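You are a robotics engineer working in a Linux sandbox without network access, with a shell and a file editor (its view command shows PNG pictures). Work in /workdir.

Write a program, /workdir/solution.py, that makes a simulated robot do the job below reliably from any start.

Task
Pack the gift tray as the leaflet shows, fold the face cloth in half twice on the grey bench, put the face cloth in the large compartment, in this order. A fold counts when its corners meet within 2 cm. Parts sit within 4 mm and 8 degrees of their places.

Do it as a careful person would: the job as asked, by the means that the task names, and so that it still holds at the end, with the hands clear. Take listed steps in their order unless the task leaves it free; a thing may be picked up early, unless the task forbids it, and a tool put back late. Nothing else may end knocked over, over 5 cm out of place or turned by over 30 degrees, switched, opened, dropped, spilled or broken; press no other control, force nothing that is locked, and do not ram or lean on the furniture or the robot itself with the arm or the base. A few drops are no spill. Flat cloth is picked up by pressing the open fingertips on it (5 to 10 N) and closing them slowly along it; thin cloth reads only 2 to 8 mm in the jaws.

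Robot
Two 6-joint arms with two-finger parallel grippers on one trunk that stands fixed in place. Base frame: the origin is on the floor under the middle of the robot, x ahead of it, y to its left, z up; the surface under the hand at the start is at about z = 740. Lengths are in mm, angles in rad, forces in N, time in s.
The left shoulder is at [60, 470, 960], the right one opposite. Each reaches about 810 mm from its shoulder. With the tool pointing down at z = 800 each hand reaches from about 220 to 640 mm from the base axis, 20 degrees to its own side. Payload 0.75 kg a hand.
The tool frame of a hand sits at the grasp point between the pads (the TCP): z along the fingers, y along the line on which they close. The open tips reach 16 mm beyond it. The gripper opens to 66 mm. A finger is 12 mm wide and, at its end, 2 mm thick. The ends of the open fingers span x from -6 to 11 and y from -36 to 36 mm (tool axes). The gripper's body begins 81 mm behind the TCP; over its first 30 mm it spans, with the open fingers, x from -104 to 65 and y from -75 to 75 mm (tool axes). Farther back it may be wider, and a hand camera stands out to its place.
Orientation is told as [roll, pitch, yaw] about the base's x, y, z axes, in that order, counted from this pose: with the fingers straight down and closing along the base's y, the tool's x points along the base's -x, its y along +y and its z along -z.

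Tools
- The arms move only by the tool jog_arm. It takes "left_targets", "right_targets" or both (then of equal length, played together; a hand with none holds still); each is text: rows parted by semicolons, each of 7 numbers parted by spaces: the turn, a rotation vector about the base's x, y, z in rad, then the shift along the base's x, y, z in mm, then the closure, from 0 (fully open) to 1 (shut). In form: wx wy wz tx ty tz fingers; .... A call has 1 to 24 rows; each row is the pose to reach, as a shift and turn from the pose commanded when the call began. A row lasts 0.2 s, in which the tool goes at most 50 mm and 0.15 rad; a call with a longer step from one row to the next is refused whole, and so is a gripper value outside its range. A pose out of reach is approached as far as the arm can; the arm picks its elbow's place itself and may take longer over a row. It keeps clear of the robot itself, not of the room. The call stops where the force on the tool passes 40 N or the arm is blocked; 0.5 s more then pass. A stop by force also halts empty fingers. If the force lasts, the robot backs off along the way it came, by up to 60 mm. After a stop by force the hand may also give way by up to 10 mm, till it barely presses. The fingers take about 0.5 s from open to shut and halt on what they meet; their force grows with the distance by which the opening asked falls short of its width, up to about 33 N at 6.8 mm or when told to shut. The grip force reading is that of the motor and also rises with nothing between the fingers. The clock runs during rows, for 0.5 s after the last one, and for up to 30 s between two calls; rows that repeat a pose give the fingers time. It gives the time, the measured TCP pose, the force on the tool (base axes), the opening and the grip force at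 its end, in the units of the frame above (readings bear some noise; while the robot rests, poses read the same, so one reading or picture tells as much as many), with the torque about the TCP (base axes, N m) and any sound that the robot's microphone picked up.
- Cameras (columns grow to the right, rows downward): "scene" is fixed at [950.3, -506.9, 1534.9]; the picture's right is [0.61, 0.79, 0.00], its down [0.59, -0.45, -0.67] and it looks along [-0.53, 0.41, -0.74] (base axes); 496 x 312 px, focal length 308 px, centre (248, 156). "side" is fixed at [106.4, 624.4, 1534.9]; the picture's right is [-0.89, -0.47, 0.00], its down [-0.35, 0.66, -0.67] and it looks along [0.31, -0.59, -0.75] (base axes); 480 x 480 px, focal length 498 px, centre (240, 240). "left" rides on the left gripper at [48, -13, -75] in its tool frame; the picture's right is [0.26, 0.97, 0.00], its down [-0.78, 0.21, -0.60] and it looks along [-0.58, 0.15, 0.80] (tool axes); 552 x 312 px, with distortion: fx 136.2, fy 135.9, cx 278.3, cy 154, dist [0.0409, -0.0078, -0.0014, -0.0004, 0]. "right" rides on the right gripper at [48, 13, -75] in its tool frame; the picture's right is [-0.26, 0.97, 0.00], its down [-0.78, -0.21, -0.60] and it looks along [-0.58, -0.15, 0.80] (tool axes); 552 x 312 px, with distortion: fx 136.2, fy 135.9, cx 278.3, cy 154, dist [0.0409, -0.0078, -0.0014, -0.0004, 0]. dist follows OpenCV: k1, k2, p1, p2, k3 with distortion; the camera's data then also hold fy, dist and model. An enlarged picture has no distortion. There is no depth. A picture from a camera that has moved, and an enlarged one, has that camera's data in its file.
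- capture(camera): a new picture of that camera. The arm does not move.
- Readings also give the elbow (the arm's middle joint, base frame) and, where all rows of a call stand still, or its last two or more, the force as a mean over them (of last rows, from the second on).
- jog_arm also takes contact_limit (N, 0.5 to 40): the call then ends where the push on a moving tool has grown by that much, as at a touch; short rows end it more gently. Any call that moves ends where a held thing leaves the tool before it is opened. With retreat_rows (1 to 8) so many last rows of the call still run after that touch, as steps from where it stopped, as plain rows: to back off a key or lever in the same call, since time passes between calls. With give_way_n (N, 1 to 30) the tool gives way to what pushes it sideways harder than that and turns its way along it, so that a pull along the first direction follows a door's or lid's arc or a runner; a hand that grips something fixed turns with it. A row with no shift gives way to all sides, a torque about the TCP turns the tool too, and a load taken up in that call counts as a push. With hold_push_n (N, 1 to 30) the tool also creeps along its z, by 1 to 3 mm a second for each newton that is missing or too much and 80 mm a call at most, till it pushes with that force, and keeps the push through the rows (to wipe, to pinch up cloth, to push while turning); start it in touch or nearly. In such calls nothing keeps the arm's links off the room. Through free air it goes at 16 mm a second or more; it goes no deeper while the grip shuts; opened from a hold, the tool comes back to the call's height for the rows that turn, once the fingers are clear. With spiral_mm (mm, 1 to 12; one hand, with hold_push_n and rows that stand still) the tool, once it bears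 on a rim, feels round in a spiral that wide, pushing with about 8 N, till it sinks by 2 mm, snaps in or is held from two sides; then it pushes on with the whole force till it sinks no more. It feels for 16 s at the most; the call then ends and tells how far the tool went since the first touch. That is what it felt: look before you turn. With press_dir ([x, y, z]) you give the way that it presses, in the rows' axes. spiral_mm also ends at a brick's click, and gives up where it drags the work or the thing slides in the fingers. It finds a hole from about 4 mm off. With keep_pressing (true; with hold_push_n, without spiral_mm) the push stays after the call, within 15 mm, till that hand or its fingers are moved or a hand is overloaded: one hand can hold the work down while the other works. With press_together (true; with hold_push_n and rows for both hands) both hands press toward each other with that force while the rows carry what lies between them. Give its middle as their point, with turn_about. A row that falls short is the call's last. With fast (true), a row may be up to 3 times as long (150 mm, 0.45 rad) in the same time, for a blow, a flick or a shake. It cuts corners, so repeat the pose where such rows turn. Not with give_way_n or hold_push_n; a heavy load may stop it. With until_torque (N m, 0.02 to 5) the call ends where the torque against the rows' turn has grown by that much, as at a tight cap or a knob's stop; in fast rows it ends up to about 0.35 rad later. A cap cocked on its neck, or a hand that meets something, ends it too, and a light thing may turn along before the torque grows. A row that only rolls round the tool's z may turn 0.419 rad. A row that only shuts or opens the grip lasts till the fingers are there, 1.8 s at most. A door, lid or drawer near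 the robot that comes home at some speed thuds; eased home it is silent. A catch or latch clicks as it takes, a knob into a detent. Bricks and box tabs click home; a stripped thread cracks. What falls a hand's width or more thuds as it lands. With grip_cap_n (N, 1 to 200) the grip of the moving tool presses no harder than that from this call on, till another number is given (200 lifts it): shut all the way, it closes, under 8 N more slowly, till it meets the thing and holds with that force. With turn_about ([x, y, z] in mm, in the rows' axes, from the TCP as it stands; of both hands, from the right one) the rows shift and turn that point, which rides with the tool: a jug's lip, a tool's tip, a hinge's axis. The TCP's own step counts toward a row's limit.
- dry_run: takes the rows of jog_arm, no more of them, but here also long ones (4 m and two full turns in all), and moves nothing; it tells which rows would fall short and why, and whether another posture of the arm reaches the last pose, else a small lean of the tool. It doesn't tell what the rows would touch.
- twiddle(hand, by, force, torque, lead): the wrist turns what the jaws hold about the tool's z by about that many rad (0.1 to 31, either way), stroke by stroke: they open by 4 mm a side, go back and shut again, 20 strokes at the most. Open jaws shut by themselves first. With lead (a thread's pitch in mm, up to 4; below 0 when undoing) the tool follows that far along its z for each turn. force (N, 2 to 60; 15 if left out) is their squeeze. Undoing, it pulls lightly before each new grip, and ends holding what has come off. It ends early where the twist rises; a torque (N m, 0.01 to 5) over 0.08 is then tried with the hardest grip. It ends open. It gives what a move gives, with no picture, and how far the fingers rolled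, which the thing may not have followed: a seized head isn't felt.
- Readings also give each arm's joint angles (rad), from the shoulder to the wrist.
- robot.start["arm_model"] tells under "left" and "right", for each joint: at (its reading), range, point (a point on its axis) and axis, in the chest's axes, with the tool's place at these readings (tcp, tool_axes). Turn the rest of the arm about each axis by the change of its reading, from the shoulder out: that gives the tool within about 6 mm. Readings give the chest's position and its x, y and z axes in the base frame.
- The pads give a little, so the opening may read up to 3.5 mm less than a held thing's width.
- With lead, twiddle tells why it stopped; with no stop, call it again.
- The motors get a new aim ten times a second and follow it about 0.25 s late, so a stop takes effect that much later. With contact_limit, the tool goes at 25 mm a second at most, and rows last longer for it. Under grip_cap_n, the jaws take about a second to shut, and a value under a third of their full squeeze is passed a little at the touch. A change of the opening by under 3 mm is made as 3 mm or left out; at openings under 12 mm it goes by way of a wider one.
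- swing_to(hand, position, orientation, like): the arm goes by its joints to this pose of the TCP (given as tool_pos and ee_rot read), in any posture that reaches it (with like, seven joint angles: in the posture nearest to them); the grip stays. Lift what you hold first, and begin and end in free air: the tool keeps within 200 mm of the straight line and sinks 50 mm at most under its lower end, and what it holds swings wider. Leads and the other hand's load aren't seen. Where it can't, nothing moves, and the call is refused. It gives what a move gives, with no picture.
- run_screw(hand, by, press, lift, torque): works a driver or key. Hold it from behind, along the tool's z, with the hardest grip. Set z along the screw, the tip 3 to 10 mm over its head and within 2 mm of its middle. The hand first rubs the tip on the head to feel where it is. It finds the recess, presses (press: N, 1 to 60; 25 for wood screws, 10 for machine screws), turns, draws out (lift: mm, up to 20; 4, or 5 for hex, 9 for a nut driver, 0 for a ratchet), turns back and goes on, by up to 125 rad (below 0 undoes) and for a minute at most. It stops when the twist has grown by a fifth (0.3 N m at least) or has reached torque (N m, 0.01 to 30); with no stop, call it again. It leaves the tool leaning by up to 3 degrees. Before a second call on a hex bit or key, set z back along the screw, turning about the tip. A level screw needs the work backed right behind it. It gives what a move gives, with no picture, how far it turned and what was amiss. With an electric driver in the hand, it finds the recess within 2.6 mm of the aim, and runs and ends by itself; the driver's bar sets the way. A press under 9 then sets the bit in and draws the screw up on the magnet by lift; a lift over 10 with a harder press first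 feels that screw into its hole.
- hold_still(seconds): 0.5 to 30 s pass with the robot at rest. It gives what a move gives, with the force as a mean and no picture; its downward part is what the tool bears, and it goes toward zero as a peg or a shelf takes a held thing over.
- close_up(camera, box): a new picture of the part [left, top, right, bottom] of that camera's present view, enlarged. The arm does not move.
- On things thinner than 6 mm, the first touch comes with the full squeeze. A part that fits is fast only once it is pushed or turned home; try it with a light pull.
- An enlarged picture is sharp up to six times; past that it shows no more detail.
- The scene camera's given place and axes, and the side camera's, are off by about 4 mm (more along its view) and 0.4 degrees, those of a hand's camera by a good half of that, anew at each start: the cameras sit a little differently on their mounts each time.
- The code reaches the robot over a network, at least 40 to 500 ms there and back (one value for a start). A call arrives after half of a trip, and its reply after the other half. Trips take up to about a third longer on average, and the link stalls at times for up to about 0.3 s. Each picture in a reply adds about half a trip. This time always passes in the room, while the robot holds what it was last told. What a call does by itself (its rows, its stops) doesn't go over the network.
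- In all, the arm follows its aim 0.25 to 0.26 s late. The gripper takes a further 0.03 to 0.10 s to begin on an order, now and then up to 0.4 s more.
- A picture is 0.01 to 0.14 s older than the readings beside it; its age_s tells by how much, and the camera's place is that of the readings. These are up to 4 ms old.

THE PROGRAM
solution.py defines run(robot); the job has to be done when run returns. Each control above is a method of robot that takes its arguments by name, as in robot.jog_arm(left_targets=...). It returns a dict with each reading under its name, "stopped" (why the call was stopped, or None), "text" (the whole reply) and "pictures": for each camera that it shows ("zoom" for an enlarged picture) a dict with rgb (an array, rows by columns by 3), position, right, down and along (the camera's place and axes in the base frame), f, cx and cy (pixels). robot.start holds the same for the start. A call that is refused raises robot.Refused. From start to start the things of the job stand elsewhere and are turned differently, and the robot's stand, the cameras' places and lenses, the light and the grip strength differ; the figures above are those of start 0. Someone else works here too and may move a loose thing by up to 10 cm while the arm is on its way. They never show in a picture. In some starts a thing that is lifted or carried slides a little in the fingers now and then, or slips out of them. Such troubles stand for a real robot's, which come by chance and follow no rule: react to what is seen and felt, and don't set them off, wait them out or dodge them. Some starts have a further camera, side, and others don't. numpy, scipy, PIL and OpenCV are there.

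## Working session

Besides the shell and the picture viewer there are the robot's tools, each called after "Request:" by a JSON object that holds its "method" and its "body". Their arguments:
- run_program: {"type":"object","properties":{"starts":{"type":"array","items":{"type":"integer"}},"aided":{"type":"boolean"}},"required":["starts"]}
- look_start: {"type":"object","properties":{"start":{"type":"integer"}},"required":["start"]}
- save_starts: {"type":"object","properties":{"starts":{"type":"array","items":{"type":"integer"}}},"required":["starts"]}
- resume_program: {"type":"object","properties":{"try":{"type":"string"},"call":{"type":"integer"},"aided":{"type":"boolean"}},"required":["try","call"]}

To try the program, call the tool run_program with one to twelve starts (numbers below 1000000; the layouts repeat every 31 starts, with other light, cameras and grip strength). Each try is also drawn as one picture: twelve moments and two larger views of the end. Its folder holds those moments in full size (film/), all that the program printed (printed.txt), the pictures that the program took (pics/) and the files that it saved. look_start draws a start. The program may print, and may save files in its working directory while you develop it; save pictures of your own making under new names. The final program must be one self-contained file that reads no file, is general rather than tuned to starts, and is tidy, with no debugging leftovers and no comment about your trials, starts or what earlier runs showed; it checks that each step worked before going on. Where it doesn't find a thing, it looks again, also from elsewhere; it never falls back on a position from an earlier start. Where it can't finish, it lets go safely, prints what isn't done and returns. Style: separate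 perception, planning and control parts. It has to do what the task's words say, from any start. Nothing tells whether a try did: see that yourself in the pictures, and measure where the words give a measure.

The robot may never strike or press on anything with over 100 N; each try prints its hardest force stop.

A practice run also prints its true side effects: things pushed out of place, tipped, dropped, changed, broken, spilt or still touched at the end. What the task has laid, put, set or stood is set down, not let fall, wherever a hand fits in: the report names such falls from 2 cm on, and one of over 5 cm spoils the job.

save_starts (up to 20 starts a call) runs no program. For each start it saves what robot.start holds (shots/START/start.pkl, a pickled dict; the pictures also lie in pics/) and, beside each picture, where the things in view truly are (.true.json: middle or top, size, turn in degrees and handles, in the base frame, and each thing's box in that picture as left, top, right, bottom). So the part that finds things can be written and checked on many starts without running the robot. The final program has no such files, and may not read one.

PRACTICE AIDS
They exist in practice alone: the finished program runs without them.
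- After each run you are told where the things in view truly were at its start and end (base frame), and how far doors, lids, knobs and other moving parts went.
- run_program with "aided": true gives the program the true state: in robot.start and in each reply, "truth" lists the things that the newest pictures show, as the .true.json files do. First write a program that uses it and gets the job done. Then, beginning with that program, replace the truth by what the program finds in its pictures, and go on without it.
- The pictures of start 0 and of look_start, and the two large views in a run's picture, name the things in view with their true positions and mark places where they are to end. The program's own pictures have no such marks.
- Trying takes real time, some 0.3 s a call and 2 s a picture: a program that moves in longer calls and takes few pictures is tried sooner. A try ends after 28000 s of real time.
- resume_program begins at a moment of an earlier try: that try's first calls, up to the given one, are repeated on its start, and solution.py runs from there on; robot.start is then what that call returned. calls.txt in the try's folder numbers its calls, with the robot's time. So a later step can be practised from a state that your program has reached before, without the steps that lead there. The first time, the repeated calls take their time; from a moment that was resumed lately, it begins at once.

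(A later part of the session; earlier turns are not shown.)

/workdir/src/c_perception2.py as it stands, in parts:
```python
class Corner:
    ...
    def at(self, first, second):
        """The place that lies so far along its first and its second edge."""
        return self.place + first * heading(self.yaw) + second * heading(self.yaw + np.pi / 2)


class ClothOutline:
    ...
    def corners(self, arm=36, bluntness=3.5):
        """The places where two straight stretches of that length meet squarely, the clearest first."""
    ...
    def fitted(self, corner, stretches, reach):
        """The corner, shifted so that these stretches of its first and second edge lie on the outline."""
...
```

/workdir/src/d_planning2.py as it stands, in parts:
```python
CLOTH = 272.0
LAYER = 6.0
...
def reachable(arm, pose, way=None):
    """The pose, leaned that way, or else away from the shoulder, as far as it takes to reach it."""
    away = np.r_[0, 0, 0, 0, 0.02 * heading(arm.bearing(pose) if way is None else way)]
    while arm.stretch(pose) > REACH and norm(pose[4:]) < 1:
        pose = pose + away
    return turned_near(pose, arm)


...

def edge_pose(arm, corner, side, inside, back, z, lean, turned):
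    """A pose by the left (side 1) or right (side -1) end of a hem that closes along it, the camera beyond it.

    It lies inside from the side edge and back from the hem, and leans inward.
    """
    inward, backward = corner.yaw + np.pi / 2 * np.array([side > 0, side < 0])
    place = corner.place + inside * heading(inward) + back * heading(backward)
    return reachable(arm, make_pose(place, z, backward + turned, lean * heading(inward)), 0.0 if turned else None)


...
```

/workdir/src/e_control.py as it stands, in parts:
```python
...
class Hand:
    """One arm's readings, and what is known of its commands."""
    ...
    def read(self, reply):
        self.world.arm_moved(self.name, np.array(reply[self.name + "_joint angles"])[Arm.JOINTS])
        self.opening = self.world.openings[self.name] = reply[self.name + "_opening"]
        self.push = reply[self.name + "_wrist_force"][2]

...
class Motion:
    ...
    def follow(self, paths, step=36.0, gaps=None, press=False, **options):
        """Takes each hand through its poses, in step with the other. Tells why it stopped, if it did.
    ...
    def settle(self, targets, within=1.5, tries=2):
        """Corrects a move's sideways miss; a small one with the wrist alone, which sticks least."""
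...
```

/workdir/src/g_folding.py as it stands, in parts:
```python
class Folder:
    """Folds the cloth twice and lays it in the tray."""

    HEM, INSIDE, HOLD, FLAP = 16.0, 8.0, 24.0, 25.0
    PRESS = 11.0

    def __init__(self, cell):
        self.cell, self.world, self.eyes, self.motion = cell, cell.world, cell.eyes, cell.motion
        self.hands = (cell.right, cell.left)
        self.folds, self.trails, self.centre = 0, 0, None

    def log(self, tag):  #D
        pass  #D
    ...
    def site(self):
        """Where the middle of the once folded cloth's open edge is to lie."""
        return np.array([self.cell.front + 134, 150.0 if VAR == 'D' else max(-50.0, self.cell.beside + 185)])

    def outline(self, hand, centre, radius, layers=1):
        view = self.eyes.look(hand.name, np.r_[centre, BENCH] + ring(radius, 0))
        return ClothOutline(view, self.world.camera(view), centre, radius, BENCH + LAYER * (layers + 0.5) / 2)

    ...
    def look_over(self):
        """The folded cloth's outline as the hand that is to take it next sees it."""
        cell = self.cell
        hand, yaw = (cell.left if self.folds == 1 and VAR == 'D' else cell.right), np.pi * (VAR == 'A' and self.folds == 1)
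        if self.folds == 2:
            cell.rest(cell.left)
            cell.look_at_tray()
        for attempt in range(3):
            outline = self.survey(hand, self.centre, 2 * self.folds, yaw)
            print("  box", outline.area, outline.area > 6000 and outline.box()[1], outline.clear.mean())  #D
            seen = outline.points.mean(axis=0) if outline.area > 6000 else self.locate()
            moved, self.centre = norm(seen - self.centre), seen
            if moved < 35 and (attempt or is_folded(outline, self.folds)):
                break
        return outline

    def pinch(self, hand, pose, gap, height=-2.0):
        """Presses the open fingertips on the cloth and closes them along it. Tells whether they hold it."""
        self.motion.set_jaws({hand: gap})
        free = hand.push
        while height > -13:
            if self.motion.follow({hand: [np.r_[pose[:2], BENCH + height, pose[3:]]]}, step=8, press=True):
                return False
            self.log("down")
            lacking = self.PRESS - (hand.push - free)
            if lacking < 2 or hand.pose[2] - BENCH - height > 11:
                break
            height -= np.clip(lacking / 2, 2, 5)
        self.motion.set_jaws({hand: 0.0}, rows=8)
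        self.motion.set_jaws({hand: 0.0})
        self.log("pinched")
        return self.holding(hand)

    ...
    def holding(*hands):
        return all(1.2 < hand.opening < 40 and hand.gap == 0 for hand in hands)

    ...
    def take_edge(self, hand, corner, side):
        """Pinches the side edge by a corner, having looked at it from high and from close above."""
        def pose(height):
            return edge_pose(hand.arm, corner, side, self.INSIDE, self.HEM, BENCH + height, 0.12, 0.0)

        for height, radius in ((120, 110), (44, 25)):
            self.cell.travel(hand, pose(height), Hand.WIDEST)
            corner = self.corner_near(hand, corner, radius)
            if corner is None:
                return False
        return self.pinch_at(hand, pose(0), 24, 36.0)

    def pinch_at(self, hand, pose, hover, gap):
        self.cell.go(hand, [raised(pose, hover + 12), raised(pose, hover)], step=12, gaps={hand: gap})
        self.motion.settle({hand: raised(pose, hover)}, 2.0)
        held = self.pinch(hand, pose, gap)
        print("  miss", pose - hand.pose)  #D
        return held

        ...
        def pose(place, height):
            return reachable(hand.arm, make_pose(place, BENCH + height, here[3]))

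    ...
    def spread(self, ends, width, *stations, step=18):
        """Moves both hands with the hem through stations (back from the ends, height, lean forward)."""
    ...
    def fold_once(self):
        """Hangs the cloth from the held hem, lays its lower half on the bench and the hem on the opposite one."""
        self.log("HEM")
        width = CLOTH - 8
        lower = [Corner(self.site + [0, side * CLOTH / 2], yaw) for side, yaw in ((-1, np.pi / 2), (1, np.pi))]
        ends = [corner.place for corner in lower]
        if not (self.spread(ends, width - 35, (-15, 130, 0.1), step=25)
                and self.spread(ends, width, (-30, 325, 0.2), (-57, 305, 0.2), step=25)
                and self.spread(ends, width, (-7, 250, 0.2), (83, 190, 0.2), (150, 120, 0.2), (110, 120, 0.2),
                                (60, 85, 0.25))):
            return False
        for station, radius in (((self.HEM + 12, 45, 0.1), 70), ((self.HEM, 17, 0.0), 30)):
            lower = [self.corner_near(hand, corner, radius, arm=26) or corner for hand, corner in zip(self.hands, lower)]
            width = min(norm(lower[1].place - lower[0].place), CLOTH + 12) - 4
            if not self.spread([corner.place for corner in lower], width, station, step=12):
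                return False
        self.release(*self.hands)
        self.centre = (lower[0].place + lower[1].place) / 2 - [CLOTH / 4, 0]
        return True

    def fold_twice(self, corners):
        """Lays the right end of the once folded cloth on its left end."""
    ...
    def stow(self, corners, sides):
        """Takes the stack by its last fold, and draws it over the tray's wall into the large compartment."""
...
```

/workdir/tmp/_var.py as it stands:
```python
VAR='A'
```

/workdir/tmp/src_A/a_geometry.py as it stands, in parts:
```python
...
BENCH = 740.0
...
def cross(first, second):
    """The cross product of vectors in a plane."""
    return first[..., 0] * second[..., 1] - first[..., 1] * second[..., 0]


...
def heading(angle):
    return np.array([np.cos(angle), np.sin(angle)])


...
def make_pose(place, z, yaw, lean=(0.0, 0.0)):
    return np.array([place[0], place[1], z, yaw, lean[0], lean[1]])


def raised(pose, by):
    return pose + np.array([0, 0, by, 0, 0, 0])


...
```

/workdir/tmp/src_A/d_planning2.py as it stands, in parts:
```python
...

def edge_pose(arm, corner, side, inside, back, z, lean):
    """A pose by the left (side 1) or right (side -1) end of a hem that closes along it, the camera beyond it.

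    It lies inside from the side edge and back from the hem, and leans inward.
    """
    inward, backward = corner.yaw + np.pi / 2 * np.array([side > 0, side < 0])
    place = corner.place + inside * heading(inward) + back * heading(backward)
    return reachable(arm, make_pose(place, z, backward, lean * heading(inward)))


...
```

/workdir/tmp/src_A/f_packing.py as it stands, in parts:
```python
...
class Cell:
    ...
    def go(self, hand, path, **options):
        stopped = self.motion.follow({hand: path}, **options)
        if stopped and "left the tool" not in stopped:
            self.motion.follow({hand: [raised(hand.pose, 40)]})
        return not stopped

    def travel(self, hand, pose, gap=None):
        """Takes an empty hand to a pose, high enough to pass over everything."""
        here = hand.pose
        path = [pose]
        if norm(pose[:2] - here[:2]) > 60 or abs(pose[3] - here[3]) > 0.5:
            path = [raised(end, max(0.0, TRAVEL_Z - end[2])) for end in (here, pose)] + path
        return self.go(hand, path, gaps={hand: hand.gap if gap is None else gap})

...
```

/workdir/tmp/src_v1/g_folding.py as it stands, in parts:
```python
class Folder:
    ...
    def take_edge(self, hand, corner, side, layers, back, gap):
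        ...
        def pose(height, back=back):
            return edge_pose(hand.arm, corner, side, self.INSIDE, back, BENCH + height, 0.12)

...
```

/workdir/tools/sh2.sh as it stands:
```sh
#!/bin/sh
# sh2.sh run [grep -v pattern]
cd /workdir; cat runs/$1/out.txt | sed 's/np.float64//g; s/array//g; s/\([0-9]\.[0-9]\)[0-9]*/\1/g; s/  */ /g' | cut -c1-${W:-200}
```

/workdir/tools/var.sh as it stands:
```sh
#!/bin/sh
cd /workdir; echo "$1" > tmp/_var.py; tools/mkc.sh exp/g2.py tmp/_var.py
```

```bash
cd /workdir; tools/sh2.sh 045_start14 | tail -n +14 | sed 's/| [lr] \[ *29[0-9][^|]*//; s/| [lr] \[ *300[^|]*//'
```

```text
free n13 t495 [[448, 124, 744], [428, -150, 743], [436, -146, 752], [444, 125, 758]] 0.5 758.0 | l [431.8 104.5 820.1] o29.6 Fz-4 | r [ 416.4 -115.9 820.5] o29.8 Fz-4
CHECKPOINT once own call 14 t 496.2
 box 39232.0 [143.2 285.6 ] 0.9
STATE1 n18 t506 [[448, 124, 744], [428, -150, 743], [436, -146, 752], [444, 125, 758]] 0.5 758.0 | r [378.9 -15. 992.1] o65.6 Fz-5
 first [ 433.8 -145. ] 88.0
 first [ 434.2 -145.0] 88.0
down n26 t513 [[448, 124, 744], [428, -150, 743], [436, -146, 752], [444, 125, 758]] 0.5 758.0 | r [ 366.6 -133.3 746.3] o41.0 Fz24
STOP 27 stopped in row 4 (right hand): the force on the tool passed its limit at 40 N (the readings are from after the stop); the commanded pose is now the measured one
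pinched n28 t520 [[446, 112, 744], [423, -164, 747], [436, -160, 755], [443, 112, 757]] 0.4 771.0 | r [ 367.3 -135.1 745.8] o6.8 Fz3
 pose [ 367.3 -135.0 745.7 3.1 0.0 0.2]
 miss [-0.7 0.4 -5.7 0.0 -0. -0. ]
arc n30 t524 [[446, 110, 744], [382, -70, 832], [443, 1, 864], [443, 110, 757]] 0.3 874.0 | r [369. -17.1 853.2] o4.4 Fz-0
 last [443.0 117.9]
arc n32 t526 [[446, 110, 744], [406, -5, 825], [448, 61, 838], [443, 110, 757]] 0.2 852.0 | r [372.2 48.8 829.6] o4.4 Fz0
 last [443.0 117.2]
arc n34 t528 [446, 110, 744] rel [[-4, 0, 15], [4, 1, 34], [-21, -34, 55]] 0.2 799.0 SPREAD 43 | r [375.5 95.7 765.9] o4.4 Fz3
open n35 t530 [445, 109, 743] rel [[-2, 2, 6], [6, 13, 19], [7, -7, 20]] 0.2 793.0 SPREAD 20 | r [375.7 108.3 771.2] o29.8 Fz1
 pose [375.7 108.2 771.2 3.1 0.0 0.3]
free n37 t532 [446, 109, 743] rel [[-3, 2, 5], [5, 15, 13], [6, -7, 19]] 0.2 779.0 SPREAD 22 | r [374.5 107.4 828.2] o29.8 Fz0
 pose [374.4 107.4 828.1 3.1 0.0 0.3]
CHECKPOINT twice own call 39 t 533.6
 fit n42 right [' tray'] q=[0.7] surprise 0 err [4.3 4.7 0.1]
 box 22334.0 [154.4 153.5] 1.0
 box 22279.0 [153.9 154.4] 1.0
STATE2 n46 t545 [446, 109, 743] rel [[-3, 2, 5], [5, 15, 13], [6, -7, 19]] 0.2 779.0 SPREAD 22 | r [340.7 14.4 983.8] o65.3 Fz-5
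hover n49 t550 [446, 109, 743] rel [[-3, 2, 5], [5, 15, 13], [6, -7, 19]] 0.2 779.0 SPREAD 22 | r [375.4 -9.7 770.1] o57.5 Fz3
under n50 t552 [446, 109, 743] rel [[-3, 2, 5], [5, 15, 13], [6, -7, 19]] 0.2 779.0 SPREAD 22 | r [377.1 15.6 763.2] o57.3 Fz4
STOP 51 stopped in row 6 (right hand): the held thing left the tool; the commanded pose is now the measured one
scooped n52 t561 [446, 113, 743] rel [[-2, 1, 5], [5, 14, 14], [7, -9, 20]] 0.2 782.0 SPREAD 23 | r [374.4 26.5 752.9] o9.5 Fz2
stow n55 t568 [563, -1, 743] rel [[-2, 1, 5], [1, 14, 16], [9, -7, 20]] 0.2 798.0 SPREAD 22 | r [516.4 -95.5 771.8] o8.8 Fz-4
stow n57 t570 [584, -146, 743] rel [[-2, 2, 5], [4, 13, 9], [8, -5, 27]] 0.2 832.0 SPREAD 18 | r [ 520.6 -223.1 806.2] o8.8 Fz-3
stow n59 t572 [587, -241, 747] rel [[-1, 0, 6], [5, 9, 16], [10, -13, 20]] 0.2 801.0 SPREAD 23 | r [ 526. -329.9 775.2] o8.8 Fz2
free n62 t581 [587, -241, 747] rel [[-1, 0, 6], [5, 9, 16], [11, -13, 20]] 0.2 783.0 SPREAD 23 | r [ 523.7 -352.4 860.8] o32.5 Fz-5
STATE2 n63 t584 [587, -241, 747] rel [[-1, 0, 6], [5, 9, 16], [11, -13, 20]] 0.2 783.0 SPREAD 23 
real 254 sim 584
```

```bash
cd /workdir; for r in runs/02[0-8]_* runs/03*_* runs/040_*; do if grep -q "SPREAD\|arc" $r/out.txt 2>/dev/null; then echo "== $r"; grep -h "^STATE1\|^pinched\|^down\|^scooped\|^open\|^free\|^STATE2" $r/out.txt | sed 's/| [lr] \[ *\(29[0-9]\|30[0-9]\)[^|]*//g; s/  */ /g' | cut -c1-150 | awk '/^STATE1/{p=1} p' | head -8; fi; done
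```

```text
== runs/021_start14
== runs/023_start14
== runs/024_start14
== runs/025_start14
== runs/026_start14
== runs/027_start14
== runs/028_start14
== runs/030_start14
== runs/031_start14
== runs/032_start14
== runs/033_start14
== runs/034_start14
== runs/035_start14
== runs/036_start14
== runs/037_start14
== runs/040_start14
STATE1 n19 t510 [[462, 225, 744], [448, -50, 743], [451, -50, 752], [461, 222, 757]] 0.51 758.0 | l [369.3 89.8 991.3] o63.8 Fz-5 
scooped n28 t523 [[457, 224, 744], [448, -50, 743], [451, -50, 752], [454, 218, 763]] 0.5 777.0 | l [392.2 186.5 762.8] o2.9 Fz3 
open n35 t534 [[502, 90, 743], [448, -51, 743], [452, -52, 752], [442, -52, 778]] 0.34 783.0 | l [382. -26.3 758.9] o29.6 Fz1 
free n36 t535 [[503, 89, 743], [449, -51, 743], [453, -52, 749], [444, -57, 754]] 0.35 781.0 | l [383.5 -26.9 824.6] o29.6 Fz-4 
STATE2 n44 t547 [[503, 89, 743], [449, -51, 743], [453, -52, 749], [444, -57, 754]] 0.35 781.0 | r [358.1 0. 983.3] o65.8 Fz-3
scooped n51 t562 [[500, 99, 743], [448, -16, 761], [451, -27, 760], [441, -40, 783]] 0.33 786.0 | r [432.9 -4.9 764.5] o8.3 Fz3
free n57 t574 [[649, -241, 761], [568, -384, 747], [565, -406, 749], [551, -407, 769]] 0.35 789.0 | r [ 555.5 -391.1 852.2] o30.1 Fz-4
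STATE2 n58 t577 [[649, -241, 761], [568, -384, 747], [565, -406, 749], [551, -407, 769]] 0.35 789.0 
```

```bash
cd /workdir; for r in 021 023 030 031 032 033 034 ; do echo "== $r"; grep -h " n[0-9]* t" runs/${r}_start14/out.txt | sed 's/| [lr] \[ *\(29[0-9]\|30[0-9]\)[^|]*//g; s/  */ /g' | cut -c1-150 | awk '/^free|^STATE1/{p=1} p' | head -9; done; grep -n "def fold_twice" -A32 runs/031_start14/solution.py | cut -c1-170
```

```text
== 021
free n12 t494 [[449, 164, 744], [430, -109, 743], [432, -116, 751], [449, 156, 758]] 0.51 758.0 | l [434.1 134.4 820.9] o29.8 Fz-4 | r [417.7 -86.5 81
ONCE n18 t504 [[449, 164, 744], [430, -109, 743], [432, -116, 751], [449, 156, 758]] 0.51 758.0 | l [369.3 37.2 990.5] o65.6 Fz-5 
down n25 t512 [[450, 163, 744], [430, -109, 743], [432, -116, 751], [448, 154, 761]] 0.51 761.0 | l [412.1 156.5 740.5] o39.6 Fz6 
down n26 t513 [[450, 163, 744], [430, -109, 743], [432, -116, 751], [448, 154, 761]] 0.51 761.0 | l [412.2 156.5 740.4] o39.6 Fz13 
pinched n28 t517 [[440, 142, 755], [434, -100, 743], [437, -105, 751], [434, 141, 773]] 0.49 773.0 | l [412.2 151.1 741.6] o6.6 Fz12 
arc n29 t521 [[436, 31, 867], [435, -99, 743], [437, -105, 751], [430, 21, 889]] 0.31 889.0 | l [406. 31.1 859.4] o4.8 Fz-2 
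arc n31 t523 [[433, -31, 838], [435, -99, 743], [437, -105, 751], [426, -36, 860]] 0.28 860.0 | l [403. -29.3 829.1] o4.8 Fz-1 
arc n33 t525 [[429, -70, 774], [434, -99, 743], [436, -104, 751], [420, -74, 796]] 0.26 796.0 SPREAD 35 | l [399.4 -69.2 761.5] o4.8 Fz3 
open n35 t528 [[431, -81, 773], [433, -105, 743], [434, -111, 752], [425, -95, 794]] 0.26 794.0 SPREAD 30 | l [399.9 -77.9 763.6] o30.1 Fz0 
== 023
free n24 t534 [[431, -93, 763], [432, -100, 743], [433, -106, 748], [435, -106, 753]] 0.27 777.0 SPREAD 14 | l [371.7 -68.5 824.3] o29.8 Fz-2 
TWICE n30 t545 [[431, -93, 763], [432, -100, 743], [433, -106, 748], [435, -106, 753]] 0.27 777.0 SPREAD 14 | r [382.2 -39.9 981.2] o66.0 Fz-4
down n38 t554 [[432, -89, 763], [434, -97, 743], [435, -102, 748], [436, -103, 754]] 0.26 776.0 SPREAD 15 | r [380.3 -83. 748.6] o46.9 Fz16
pinched n40 t557 [[429, -94, 771], [427, -104, 743], [435, -108, 757], [434, -109, 765]] 0.24 776.0 SPREAD 16 | r [383.7 -76.1 749.3] o10.9 Fz9
stow n41 t561 [[437, -21, 938], [407, -67, 901], [444, -35, 932], [446, -34, 942]] 0.11 943.0 SPREAD 55 | r [384.4 -20.6 917.9] o9.2 Fz-4
stow n43 t564 [[579, -251, 950], [550, -298, 914], [586, -264, 944], [588, -264, 954]] 0.11 955.0 SPREAD 55 | r [ 529.4 -250.5 933.9] o9.2 Fz-1
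stow n45 t569 [[577, -358, 783], [557, -391, 751], [584, -369, 776], [585, -371, 785]] 0.25 786.0 SPREAD 39 | r [ 532.2 -348.5 763.8] o9.2 Fz6
open n47 t572 [[576, -350, 785], [567, -395, 747], [583, -362, 779], [584, -365, 789]] 0.27 789.0 SPREAD 46 | r [ 530.1 -351. 758.8] o44.9 Fz2
free n48 t573 [[579, -358, 776], [571, -396, 747], [581, -380, 772], [586, -375, 775]] 0.27 788.0 SPREAD 39 | r [ 529.4 -351.7 824.8] o44.9 Fz-5
== 030
== 031
== 032
== 033
== 034
1744:    def fold_twice(self, corners):
1745-        """Lays the left end of the once folded cloth on its right end."""
1746-        hand, back = self.cell.left, CLOTH / 4
1747-        if not self.take_edge(hand, corners[1], 1, 2, back, 40.0):
1748-            return False
1749-        start, end = hand.pose, corners[0]
1750-
1751-        def over(share, height):
1752-            goal = end.at(27, back)
1753-            yaw = start[3] + share * wrap(end.yaw + np.pi / 2 - start[3])
1754-            return reachable(hand.arm, make_pose(start[:2] + share * (goal - start[:2]), BENCH + height, yaw))
1755-
1756-        for stations, radius in ((((0.05, 60), (0.25, 102), (0.5, 118)), 45), (((0.8, 92),), 20), (((0.95, 55), (1, 26)), 0)):
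1757-            moved = self.cell.go(hand, [over(*station) for station in stations], step=13)
1758-            self.log("arc")
1759-            if not (moved and self.holding(hand)):
1760-                return False
1761-            if radius:
1762-                end = self.corner_near(hand, end, radius, 2) or end
1763-        self.motion.settle({hand: over(1, 26)}, 3.0, 1)
1764-        self.release(hand)
1765-        self.centre = end.at(back, back)
1766-        return True
1767-
1768-    def stow(self, corners, sides):
1769-        """Pinches a ridge in all four layers near their open end, and lays the stack in the large compartment.
1770-
1771-        The hand tilts that end up while it draws the other one out flat on the tray's floor.
1772-        """
1773-        cell, hand, corner = self.cell, self.cell.right, corners[0]
1774-        above = reachable(hand.arm, make_pose(corner.at(self.RIDGE, self.RIDGE), BENCH + 55, corner.yaw - np.pi / 2))
1775-        cell.travel(hand, above, Hand.WIDEST)
1776-        self.motion.settle({hand: above}, 2.0)
```

```bash
cd /workdir; python3 - <<'E'
p='src/g_folding.py'; s=open(p).read()
a=s.index('    def fold_twice('); b=s.index('    def stow(')
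s=s[:a]+'''    def fold_twice(self, corners):
        """Lays the right end of the once folded cloth on its left end."""
        hand, back = self.cell.right, CLOTH / 4
        first, last = corners[:2]
        way = heading(first.yaw)

        def grip(height):
            return edge_pose(hand.arm, first, -1, 12, back, BENCH + height, 0.24)

        for height, reach in ((120, 30), (50, 12)):
            self.cell.travel(hand, grip(height), Hand.WIDEST)
            first = self.outline(hand, first.at(20, 40), 100, 2).fitted(first, ((25, 70), (35, 100)), reach)
            print("  first", first.place, np.degrees(first.yaw))  #D
        if not self.pinch_at(hand, grip(0), 46.0, 2):
            return False
        start = hand.pose
        back = cross(way, start[:2] - first.place)

        def over(share, height):
            place = start[:2] + share * (last.at(back, self.FLAP) - start[:2])
            return reachable(hand.arm, make_pose(place, BENCH + height, start[3], (0.24 - 0.44 * share) * way), first.yaw)

        for stations, reach in ((((0.05, 60), (0.25, 102), (0.5, 118)), 30), (((0.8, 92),), 12), (((0.95, 55), (1, 26)), 0)):
            moved = self.cell.go(hand, [over(*station) for station in stations], step=15)
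            self.log("arc")
            if not (moved and self.holding(hand)):
                return False
            if reach:
                last = self.outline(hand, last.at(40, 20), 100, 2).fitted(last, ((35, 100), (15, 50)), reach)
                print("  last", last.place)  #D
        self.motion.settle({hand: over(1, 26)}, 3.0, 1)
        self.motion.follow({hand: [hand.pose + np.r_[14 * way, 6, 0, 0, 0]]}, step=3, gaps={hand: 30.0})
        self.log("open")
        self.cell.go(hand, [raised(hand.pose, 30), raised(hand.pose, 70)], step=14)
        self.log("free")
        self.centre = last.at(back, back)
        return True

'''+s[b:]
s=s.replace("150.0 if VAR == 'D' else max(-50.0, self.cell.beside + 185)])","max(-50.0, self.cell.beside + 185)])")
s=s.replace("hand, yaw = (cell.left if self.folds == 1 and VAR == 'D' else cell.right), np.pi * (VAR == 'A' and self.folds == 1)","hand, yaw = cell.right, np.pi * (self.folds == 1)")
s=s.replace("BENCH + height, 0.12, 0.0)","BENCH + height, 0.12)").replace("pose(0), 24, 36.0)","pose(0), 36.0, 1)")
s=s.replace('''    def pinch_at(self, hand, pose, hover, gap):
        self.cell.go(hand, [raised(pose, hover + 12), raised(pose, hover)], step=12, gaps={hand: gap})
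        self.motion.settle({hand: raised(pose, hover)}, 2.0)
        held = self.pinch(hand, pose, gap)
''','''    def pinch_at(self, hand, pose, gap, layers):
        hover = raised(pose, 18 + LAYER * layers)
        self.cell.go(hand, [raised(hover, 12), hover], step=12, gaps={hand: gap})
        self.motion.settle({hand: hover}, 2.0)
        held = self.pinch(hand, pose, gap, 5.0 * layers - 8)
''')
s=s.replace("def pinch(self, hand, pose, gap, height=-2.0):","def pinch(self, hand, pose, gap, height):")
s=s.replace("HEM, INSIDE, HOLD, FLAP = 16.0, 8.0, 24.0, 25.0","HEM, INSIDE, HOLD, FLAP, BIAS = 16.0, 8.0, 24.0, 28.0, 10.0")
s=s.replace("if not self.spread([corner.place for corner in lower], width, station, step=12):","if not self.spread([corner.place + [0, self.BIAS] for corner in lower], width, station, step=12):")
open(p,'w').write(s)
p='src/d_planning2.py'; s=open(p).read()
s=s.replace("z, lean, turned):","z, lean):").replace("backward + turned, lean * heading(inward)), 0.0 if turned else None)","backward, lean * heading(inward)))")
open(p,'w').write(s)
E
cat > tools/c.sh <<'E'
#!/bin/sh
# c.sh run : compact cloth log
cd /workdir; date; tools/sh2.sh $1 | tail -n +${2:-14} | grep -v "^ pose\|^CHECKP\|^hover\|^under\|^ fit" | sed 's/| [lr] \[ *\(29[0-9]\|30[0-9]\)[^|]*//g'
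E
chmod +x tools/c.sh; tools/var.sh ""
```

```text
(no output)
```

Request:
{"method": "resume_program", "body": {"try": "020_start14", "call": 379, "aided": true}}

```text
start 14: the program ran to its end; ended at 572 s after 66 calls; force stops 0; side effects: none; picture: runs/046_start14/film.png
truly, at the start (base frame, mm): soap dish middle [422.0, 76.0, 749.0], turned -70.0 degrees; slatted rack middle [348.0, 407.0, 751.0], turned -141.0 degrees; guest soap middle [583.0, 315.0, 751.0], turned 39.0 degrees; tea light middle [414.0, 229.0, 752.0], turned -108.0 degrees; tea light middle [451.0, 541.0, 752.0], turned 50.0 degrees; face cloth middle [582.0, 5.0, 763.0], its own corners [[588.0, 81.0, 746.0], [537.0, -3.0, 743.0], [613.0, -132.0, 743.0], [651.0, 85.0, 744.0]], 31% lying open; grey bench top [682.0, -2.0, 740.0], turned -90.0 degrees; large compartment top [527.0, -302.0, 744.0], turned -90.0 degrees; gift tray middle [477.0, -302.0, 754.0], turned -90.0 degrees
truly, at the end (base frame, mm): soap dish middle [372.0, -302.0, 753.0], turned -90.0 degrees; slatted rack middle [374.0, -301.0, 759.0], turned 90.0 degrees; guest soap middle [373.0, -302.0, 782.0], turned -90.0 degrees; tea light middle [373.0, -382.0, 756.0], turned -140.0 degrees; tea light middle [374.0, -221.0, 756.0], turned -9.0 degrees; face cloth middle [521.0, -303.0, 757.0], its own corners [[582.0, -240.0, 747.0], [585.0, -241.0, 769.0], [594.0, -232.0, 760.0], [575.0, -230.0, 755.0]], 27% lying open; grey bench top [682.0, -2.0, 740.0], turned -90.0 degrees; large compartment top [517.0, -301.0, 744.0], turned -90.0 degrees; gift tray middle [467.0, -301.0, 754.0], turned -90.0 degrees
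```

```bash
cd /workdir; tools/c.sh 046_start14
```

```text
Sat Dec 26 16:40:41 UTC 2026
free n13 t495 [[449, 124, 744], [428, -149, 744], [443, -135, 750], [442, 134, 758]] 0.5 761.0 | l [431.6 113.8 821.1] o29.8 Fz-5 | r [ 416.6 -107.4 820. ] o29.9 Fz-6
 box 39534.0 [144.2 290.3] 1.0
STATE1 n18 t506 [[449, 124, 744], [428, -149, 744], [443, -135, 750], [442, 134, 758]] 0.5 761.0 | r [377.7 -16.1 989.7] o65.8 Fz-5
 first [ 440.2 -143.6] 89.1
 first [ 439.7 -143.6] 89.1
down n27 t514 [[449, 124, 744], [428, -149, 744], [443, -135, 750], [442, 134, 758]] 0.5 761.0 | r [ 373.5 -130.9 746.8] o46.9 Fz12
pinched n29 t518 [[447, 114, 744], [422, -157, 752], [445, -144, 757], [440, 122, 757]] 0.4 769.0 | r [ 377.1 -128.4 745.7] o7.1 Fz5
 miss [-5.1 -2.1 -5.7 0.0 -0.0 -0.0]
arc n31 t522 [[447, 112, 744], [417, -47, 863], [448, 22, 853], [440, 120, 757]] 0.3 885.0 | r [380.1 -8.9 857.7] o6.8 Fz-1
 last [444.5 125.5]
arc n33 t524 [[447, 112, 744], [423, 21, 836], [451, 76, 826], [440, 120, 757]] 0.2 860.0 | r [379.8 53.6 830.1] o6.8 Fz1
 last [451.1 125.0]
arc n35 t526 [447, 112, 744] rel [[-7, 9, 12], [15, 1, 20], [-17, -19, 44]] 0.2 801.0 SPREAD 38 | r [388.2 96.2 765.5] o6.6 Fz3
open n36 t528 [447, 112, 743] rel [[-7, 9, 10], [15, 4, 17], [-2, 1, 28]] 0.2 800.0 SPREAD 23 | r [386.3 110.1 770.3] o30.1 Fz2
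free n38 t530 [447, 112, 743] rel [[-6, 10, 7], [14, 6, 11], [0, 4, 21]] 0.2 775.0 SPREAD 20 | r [386.3 110. 826.1] o30.1 Fz-4
 box 21579.0 [155.2 153.1] 1.0
 box 21537.0 [155.1 151.3] 1.0
STATE2 n47 t544 [447, 112, 743] rel [[-6, 10, 7], [14, 6, 11], [0, 4, 21]] 0.2 775.0 SPREAD 20 | r [338.4 23.4 983. ] o66.0 Fz-4
scooped n54 t554 [448, 120, 743] rel [[-7, 10, 7], [14, 7, 11], [0, 3, 22]] 0.2 777.0 SPREAD 21 | r [376.7 33.9 752.9] o9.5 Fz7
stow n57 t560 [552, 3, 743] rel [[-10, 8, 7], [10, 12, 11], [-2, 3, 22]] 0.2 793.0 SPREAD 20 | r [514.2 -96.2 769.9] o9.2 Fz-4
stow n59 t563 [582, -142, 743] rel [[-7, 11, 5], [12, 10, 8], [0, 6, 21]] 0.2 829.0 SPREAD 19 | r [ 522.1 -220.9 807.5] o9.2 Fz-5
stow n61 t566 [582, -240, 747] rel [[-7, 10, 9], [12, 9, 13], [3, 0, 22]] 0.2 796.0 SPREAD 19 | r [ 525.5 -332.5 773.5] o9.2 Fz2
free n64 t569 [582, -240, 747] rel [[-7, 10, 8], [12, 8, 13], [3, -1, 22]] 0.2 779.0 SPREAD 19 | r [ 524.2 -353.4 859.2] o31.6 Fz-5
STATE2 n65 t572 [582, -240, 747] rel [[-7, 10, 8], [12, 8, 13], [3, -1, 22]] 0.2 779.0 SPREAD 19 
real 293 sim 572
```

```bash
cd /workdir; for r in 020_start14 029_start6 029_start23; do echo == $r; tools/sh2.sh $r | grep -n "near\|^down\|^pinched\|miss\|^aside\|^HEM\|^spread\|^free" | head -28 | sed 's/| [lr] \[ *\(29[0-9]\|30[0-9]\)[^|]*//g' | cut -c1-180; done
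```

```text
== 020_start14
3:down n10 t414 [[583, 84, 746], [538, -3, 743], [610, -130, 743], [650, 88, 744]] 0.3 798.0 | r [561.3 -4.2 758.5] o64.4 Fz3
4:pinched n12 t418 [[579, 85, 749], [546, -2, 743], [578, -119, 743], [651, 92, 744]] 0.3 805.0 | r [560.7 -3.7 755.5] o15.0 Fz4
7:free n15 t425 [[420, 143, 744], [380, 58, 743], [432, -66, 743], [492, 154, 744]] 0.3 801.0 | r [398.6 46.8 819.4] o59.7 Fz-4
12:down n33 t451 [[420, 143, 744], [380, 58, 743], [433, -66, 743], [492, 154, 744]] 0.3 801.0 | r [437.4 -39.6 744.1] o36.4 Fz7
13:pinched n35 t455 [[420, 143, 744], [380, 58, 743], [441, -62, 742], [492, 154, 744]] 0.3 801.0 | r [440.2 -38.1 743.7] o4.2 Fz4
14: miss [-5.6 -4.5 -3.6 0.0 -0.0 -0.0]
15:aside n36 t458 [[420, 143, 744], [378, 59, 744], [460, -47, 756], [493, 154, 744]] 0.3 799.0 | r [440.7 -37.2 758.4] o4.1 Fz-5
18:down n44 t470 [[420, 143, 744], [378, 59, 744], [461, -47, 759], [492, 153, 745]] 0.3 799.0 | l [479.6 146.8 739.3] o35.9 Fz9 | r [441.8 -37.6 760.5] o4.1 Fz-4
19:down n45 t470 [[420, 143, 744], [378, 59, 744], [461, -47, 759], [493, 153, 745]] 0.3 799.0 | l [479.6 146.3 739.7] o36.2 Fz9 | r [442.6 -37.2 761.7] o4.1 Fz-4
20:pinched n47 t474 [[421, 142, 746], [378, 59, 744], [462, -47, 760], [482, 143, 760]] 0.3 799.0 | l [480.8 142.2 739.8] o3.2 Fz8 | r [442.2 -37.5 761.7] o4.1 Fz-2
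21: miss [-1.2 3.9 0.2 0.0 -0.0 0.0]
24:spread n50 t478 [[422, 143, 749], [378, 59, 744], [481, -55, 867], [461, 131, 887]] 0.3 887.0 | l [461.4 127.5 867.2] o2.9 Fz-2 | r [460.3 -45.7 863.8] o3.9 Fz-4
25:spread n51 t480 [[547, 155, 797], [502, -106, 813], [547, -70, 1055], [521, 142, 1063]] 0.2 1063.0 | l [ 524. 137.7 1043.6] o2.9 Fz-7 | r [ 527.1 -57.3 1049.5] o4.1 Fz-3
26:spread n52 t485 [[478, 170, 744], [461, -104, 744], [362, -67, 868], [342, 141, 881]] 0.5 881.0 | l [346.9 138.4 862.3] o2.9 Fz0 | r [343.6 -57. 861.9] o4.1 Fz-0
28:spread n55 t487 [[478, 170, 744], [461, -104, 744], [410, -75, 821], [388, 129, 838]] 0.5 838.0 | l [388.9 126.3 818.6] o2.9 Fz0 | r [390.6 -65.8 819. ] o4.1 Fz1
30:spread n58 t489 [[478, 170, 744], [461, -104, 744], [431, -75, 778], [414, 131, 798]] 0.5 798.0 | l [412. 127.6 779. ] o2.9 Fz2 | r [411.6 -66.3 778.9] o4.1 Fz1
32:spread n61 t491 [[479, 166, 744], [463, -103, 744], [446, -73, 757], [426, 130, 776]] 0.5 776.0 | l [424.5 126.6 756.3] o2.9 Fz3 | r [426.8 -63.3 757.1] o4.1 Fz1
34:free n63 t494 [[479, 168, 744], [463, -103, 744], [429, -105, 750], [444, 155, 755]] 0.5 759.0 | l [425.1 129. 821.9] o29.9 Fz-5 | r [424.8 -67.4 818.4] o29.9 Fz-4
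== 029_start6
354:down n460 t551 [[503, 7, 746], [405, -17, 743], [404, -184, 743], [579, -16, 743]] 0.3 796.0 | r [434. -48.9 755.5] o64.4 Fz5
355:down n461 t552 [[504, 8, 746], [406, -16, 743], [404, -183, 743], [579, -16, 743]] 0.3 796.0 | r [434.1 -47.9 750.7] o64.4 Fz12
356:pinched n463 t556 [[486, 35, 746], [397, -9, 748], [398, -174, 743], [580, -18, 743]] 0.3 800.0 | r [436.3 -49.5 750.1] o13.1 Fz9
359:free n466 t573 [[434, 129, 743], [366, 37, 749], [444, -87, 743], [584, 79, 744]] 0.4 790.0 | r [423.7 34.8 803.9] o60.3 Fz-4
362:down n479 t595 [[434, 129, 743], [366, 38, 751], [444, -87, 743], [585, 80, 744]] 0.4 790.0 | l [465.6 40.7 751.3] o63.5 Fz3
363:down n480 t596 [[435, 128, 743], [366, 38, 749], [444, -88, 743], [586, 83, 744]] 0.4 789.0 | l [466.4 38.1 747.8] o63.5 Fz6
364:down n481 t597 [[436, 127, 743], [365, 38, 748], [444, -89, 743], [587, 82, 744]] 0.4 789.0 | l [467.8 36.6 745.6] o63.5 Fz16
365:pinched n483 t600 [[437, 121, 743], [367, 39, 755], [440, -76, 743], [578, 76, 744]] 0.3 789.0 | l [468.9 35.1 746.3] o17.1 Fz12
368:free n486 t623 [[398, 136, 746], [331, 39, 744], [491, -71, 743], [541, 99, 744]] 0.4 789.0 | l [428.2 37. 807.7] o60.2 Fz-5
371: near right [495.9 -75.8] [(([492.7, -74.2]), (53.0), (0.2))]
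372: near right [492.7 -74.2] [(([493.1, -75.0]), (52.5), (0.5))]
373:down n503 t646 [[398, 136, 746], [331, 39, 744], [491, -71, 743], [542, 99, 744]] 0.4 789.0 | r [486.4 -58. 744. ] o37.1 Fz10
374:pinched n505 t650 [[398, 136, 745], [331, 39, 744], [493, -59, 748], [543, 103, 744]] 0.4 788.0 | r [490.2 -56.5 744.1] o3.8 Fz7
375: miss [-4.8 -2.5 -4.0 0. -0.0 -0.0]
376:aside n506 t652 [[398, 136, 745], [331, 42, 743], [496, -57, 758], [543, 103, 744]] 0.4 788.0 | r [489.1 -58.6 754.8] o3.7 Fz-6
377: near left [549.3 96.4] [(([550.2, 102.2]), (160.1), (0.4)), (([524.4, -10.2]), (142.7), (6.9))]
378: near left [550.2 102.2] [(([550.4, 101.2]), (160.0), (0.4))]
379:down n514 t665 [[398, 136, 745], [330, 42, 743], [497, -57, 762], [545, 102, 745]] 0.4 788.0 | l [533.9 96.8 743.4] o36.3 Fz14 | r [490.4 -58.1 758.5] o3.7 Fz-4
380:pinched n516 t673 [[402, 135, 745], [330, 43, 743], [498, -57, 764], [547, 95, 758]] 0.4 787.0 | l [535.8 94.5 743.6] o4.7 Fz10 | r [491.8 -58.8 760.3] o3.7 Fz-3
381: miss [-3.1 4.7 -3.6 0. -0.0 0.0]
382:HEM n516 t673 [[402, 135, 745], [330, 43, 743], [498, -57, 764], [547, 95, 758]] 0.4 787.0 | l [535.8 94.5 743.6] o4.7 Fz10 | r [491.8 -58.8 760.3] o3.7 Fz-3
384:spread n518 t676 [[399, 140, 745], [330, 44, 743], [483, -45, 872], [488, 135, 882]] 0.4 882.0 | l [477.2 127. 865.1] o3.8 Fz-2 | r [477.3 -47.8 865.9] o3.7 Fz-5
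385:spread n519 t679 [[547, 176, 827], [508, -87, 824], [525, -67, 1062], [531, 156, 1070]] 0.2 1070.0 | l [ 520.7 148.3 1052.2] o3.8 Fz-4 | r [ 519.6 -67.4 1054.2] o3.6 Fz-6
386:spread n521 t685 [[445, 183, 745], [446, -92, 743], [407, -66, 836], [409, 157, 846]] 0.5 846.0 | l [402.3 147.6 827.9] o3.8 Fz0 | r [401.7 -67.3 827.3] o3.7 Fz2
387: near right [461.7 -96. ] [(([446.0, -96.7]), (89.4), (0.5))]
388: near left [461.7 176. ] [(([455.7, 178.7]), (179.8), (0.1))]
389:spread n524 t688 [[444, 183, 745], [447, -92, 743], [424, -81, 791], [435, 150, 800]] 0.5 800.0 | l [425.1 141. 783.1] o3.8 Fz1 | r [417.1 -83.4 784. ] o3.7 Fz1
390: near right [446.0 -96.7] [(([447.4, -97.2]), (89.1), (0.4))]
== 029_start23
221:down n312 t358 [[505, -55, 748], [449, -135, 743], [500, -279, 743], [593, -59, 744]] 0.3 793.0 | r [ 479.6 -141.2 751.9] o63.6 Fz5
222:down n313 t359 [[507, -53, 749], [452, -134, 743], [500, -279, 743], [594, -58, 744]] 0.3 792.0 | r [ 482.6 -139.2 747.8] o63.6 Fz7
223:down n314 t360 [[508, -52, 750], [454, -134, 743], [500, -279, 743], [594, -57, 744]] 0.3 791.0 | r [ 484.5 -137.9 745.9] o63.6 Fz13
225:pinched n316 t364 [[512, -58, 754], [462, -135, 743], [483, -264, 743], [600, -57, 744]] 0.3 799.0 | r [ 485.8 -135.9 747.6] o17.0 Fz2
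228:free n319 t381 [[359, 129, 743], [322, 38, 743], [384, -90, 743], [486, 136, 745]] 0.4 796.0 | r [360.9 41.9 809.9] o60.2 Fz-2
231: near right [385.0 -91.1] [(([384.2, -91.3]), (24.4), (0.3)), (([326.5, 1.9]), (-9.9), (5.8))]
232: near right [384.2 -91.3] [(([384.3, -90.8]), (24.0), (0.1))]
233:down n335 t401 [[359, 129, 743], [322, 38, 743], [386, -88, 743], [486, 136, 745]] 0.4 796.0 | r [387.5 -70.7 743.2] o36.5 Fz9
234:pinched n337 t410 [[359, 129, 743], [320, 40, 743], [392, -77, 750], [487, 134, 745]] 0.4 795.0 | r [390.4 -67.5 742.7] o3.4 Fz6
235: miss [-5.2 -5.4 -2.7 -0.0 -0.0 -0.0]
236:aside n338 t413 [[359, 129, 743], [319, 44, 743], [399, -68, 768], [489, 131, 745]] 0.4 792.0 | r [390.3 -66.4 759.9] o2.9 Fz-5
237: near left [489.1 136.2] [(([490.9, 129.6]), (174.0), (0.7))]
238: near left [490.9 129.6] [(([490.9, 129.0]), (174.9), (0.5))]
239:down n347 t425 [[361, 128, 743], [318, 45, 743], [399, -69, 770], [491, 128, 747]] 0.4 792.0 | l [475.4 121.2 744.8] o37.0 Fz16 | r [390.7 -66.6 762.2] o2.9 Fz-4
240:pinched n349 t428 [[362, 127, 743], [318, 45, 743], [400, -69, 770], [486, 119, 759]] 0.3 792.0 | l [478.1 116.1 744.9] o2.9 Fz8 | r [390.5 -66.7 762.4] o2.9 Fz-2
241: miss [-3.7 6.3 -4.9 0. -0.0 0.0]
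242:HEM n349 t428 [[362, 127, 743], [318, 45, 743], [400, -69, 770], [486, 119, 759]] 0.3 792.0 | l [478.1 116.1 744.9] o2.9 Fz8 | r [390.5 -66.7 762.4] o2.9 Fz-2
244:spread n351 t431 [[360, 130, 746], [318, 46, 743], [419, -49, 876], [417, 131, 884]] 0.3 884.0 | l [410.1 125.9 869.2] o2.6 Fz-2 | r [410.6 -49.5 866.6] o2.9 Fz-4
245:spread n352 t434 [[479, 164, 812], [428, -95, 832], [463, -68, 1060], [463, 156, 1066]] 0.2 1066.0 | l [ 457. 148.6 1051.5] o2.6 Fz-5 | r [ 454.9 -66.5 1049.5] o2.9 Fz-4
246:spread n354 t440 [[383, 164, 743], [324, -90, 743], [343, -70, 838], [341, 154, 841]] 0.4 841.0 | l [336.6 150.4 824.7] o2.6 Fz1 | r [336.3 -68.7 828.3] o2.9 Fz2
247: near right [396.5 -96. ] [(([ 333.3, -111.0]), (73.4), (3.8))]
248: near left [396.5 176. ] [(([385.2, 163.7]), (177.1), (0.2))]
249:spread n357 t442 [[383, 164, 743], [324, -90, 743], [319, -98, 792], [361, 132, 799]] 0.4 799.0 | l [353.2 128.1 785.4] o2.6 Fz1 | r [310.9 -94.8 782.7] o2.9 Fz3
250: near right [ 333.3 -111.0] [(([ 335.1 , -106.7]), (76.3), (7.3))]
251: near left [385.2 163.7] [(([384.8, 163.7]), (177.8), (0.5))]
252:spread n360 t444 [[383, 164, 743], [325, -89, 742], [332, -95, 767], [373, 131, 770]] 0.5 771.0 | l [362.4 128.4 756.5] o2.6 Fz2 | r [322.5 -93.2 758.1] o2.9 Fz2
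254:free n362 t448 [[383, 163, 743], [325, -89, 743], [334, -114, 765], [386, 147, 755]] 0.5 769.0 | l [363.4 130.2 820.2] o29.8 Fz-6 | r [324. -94. 824.7] o30.0 Fz-4
258: near left [391.0 165.2] [(([384.3, 162.6]), (177.2), (0.1))]
```

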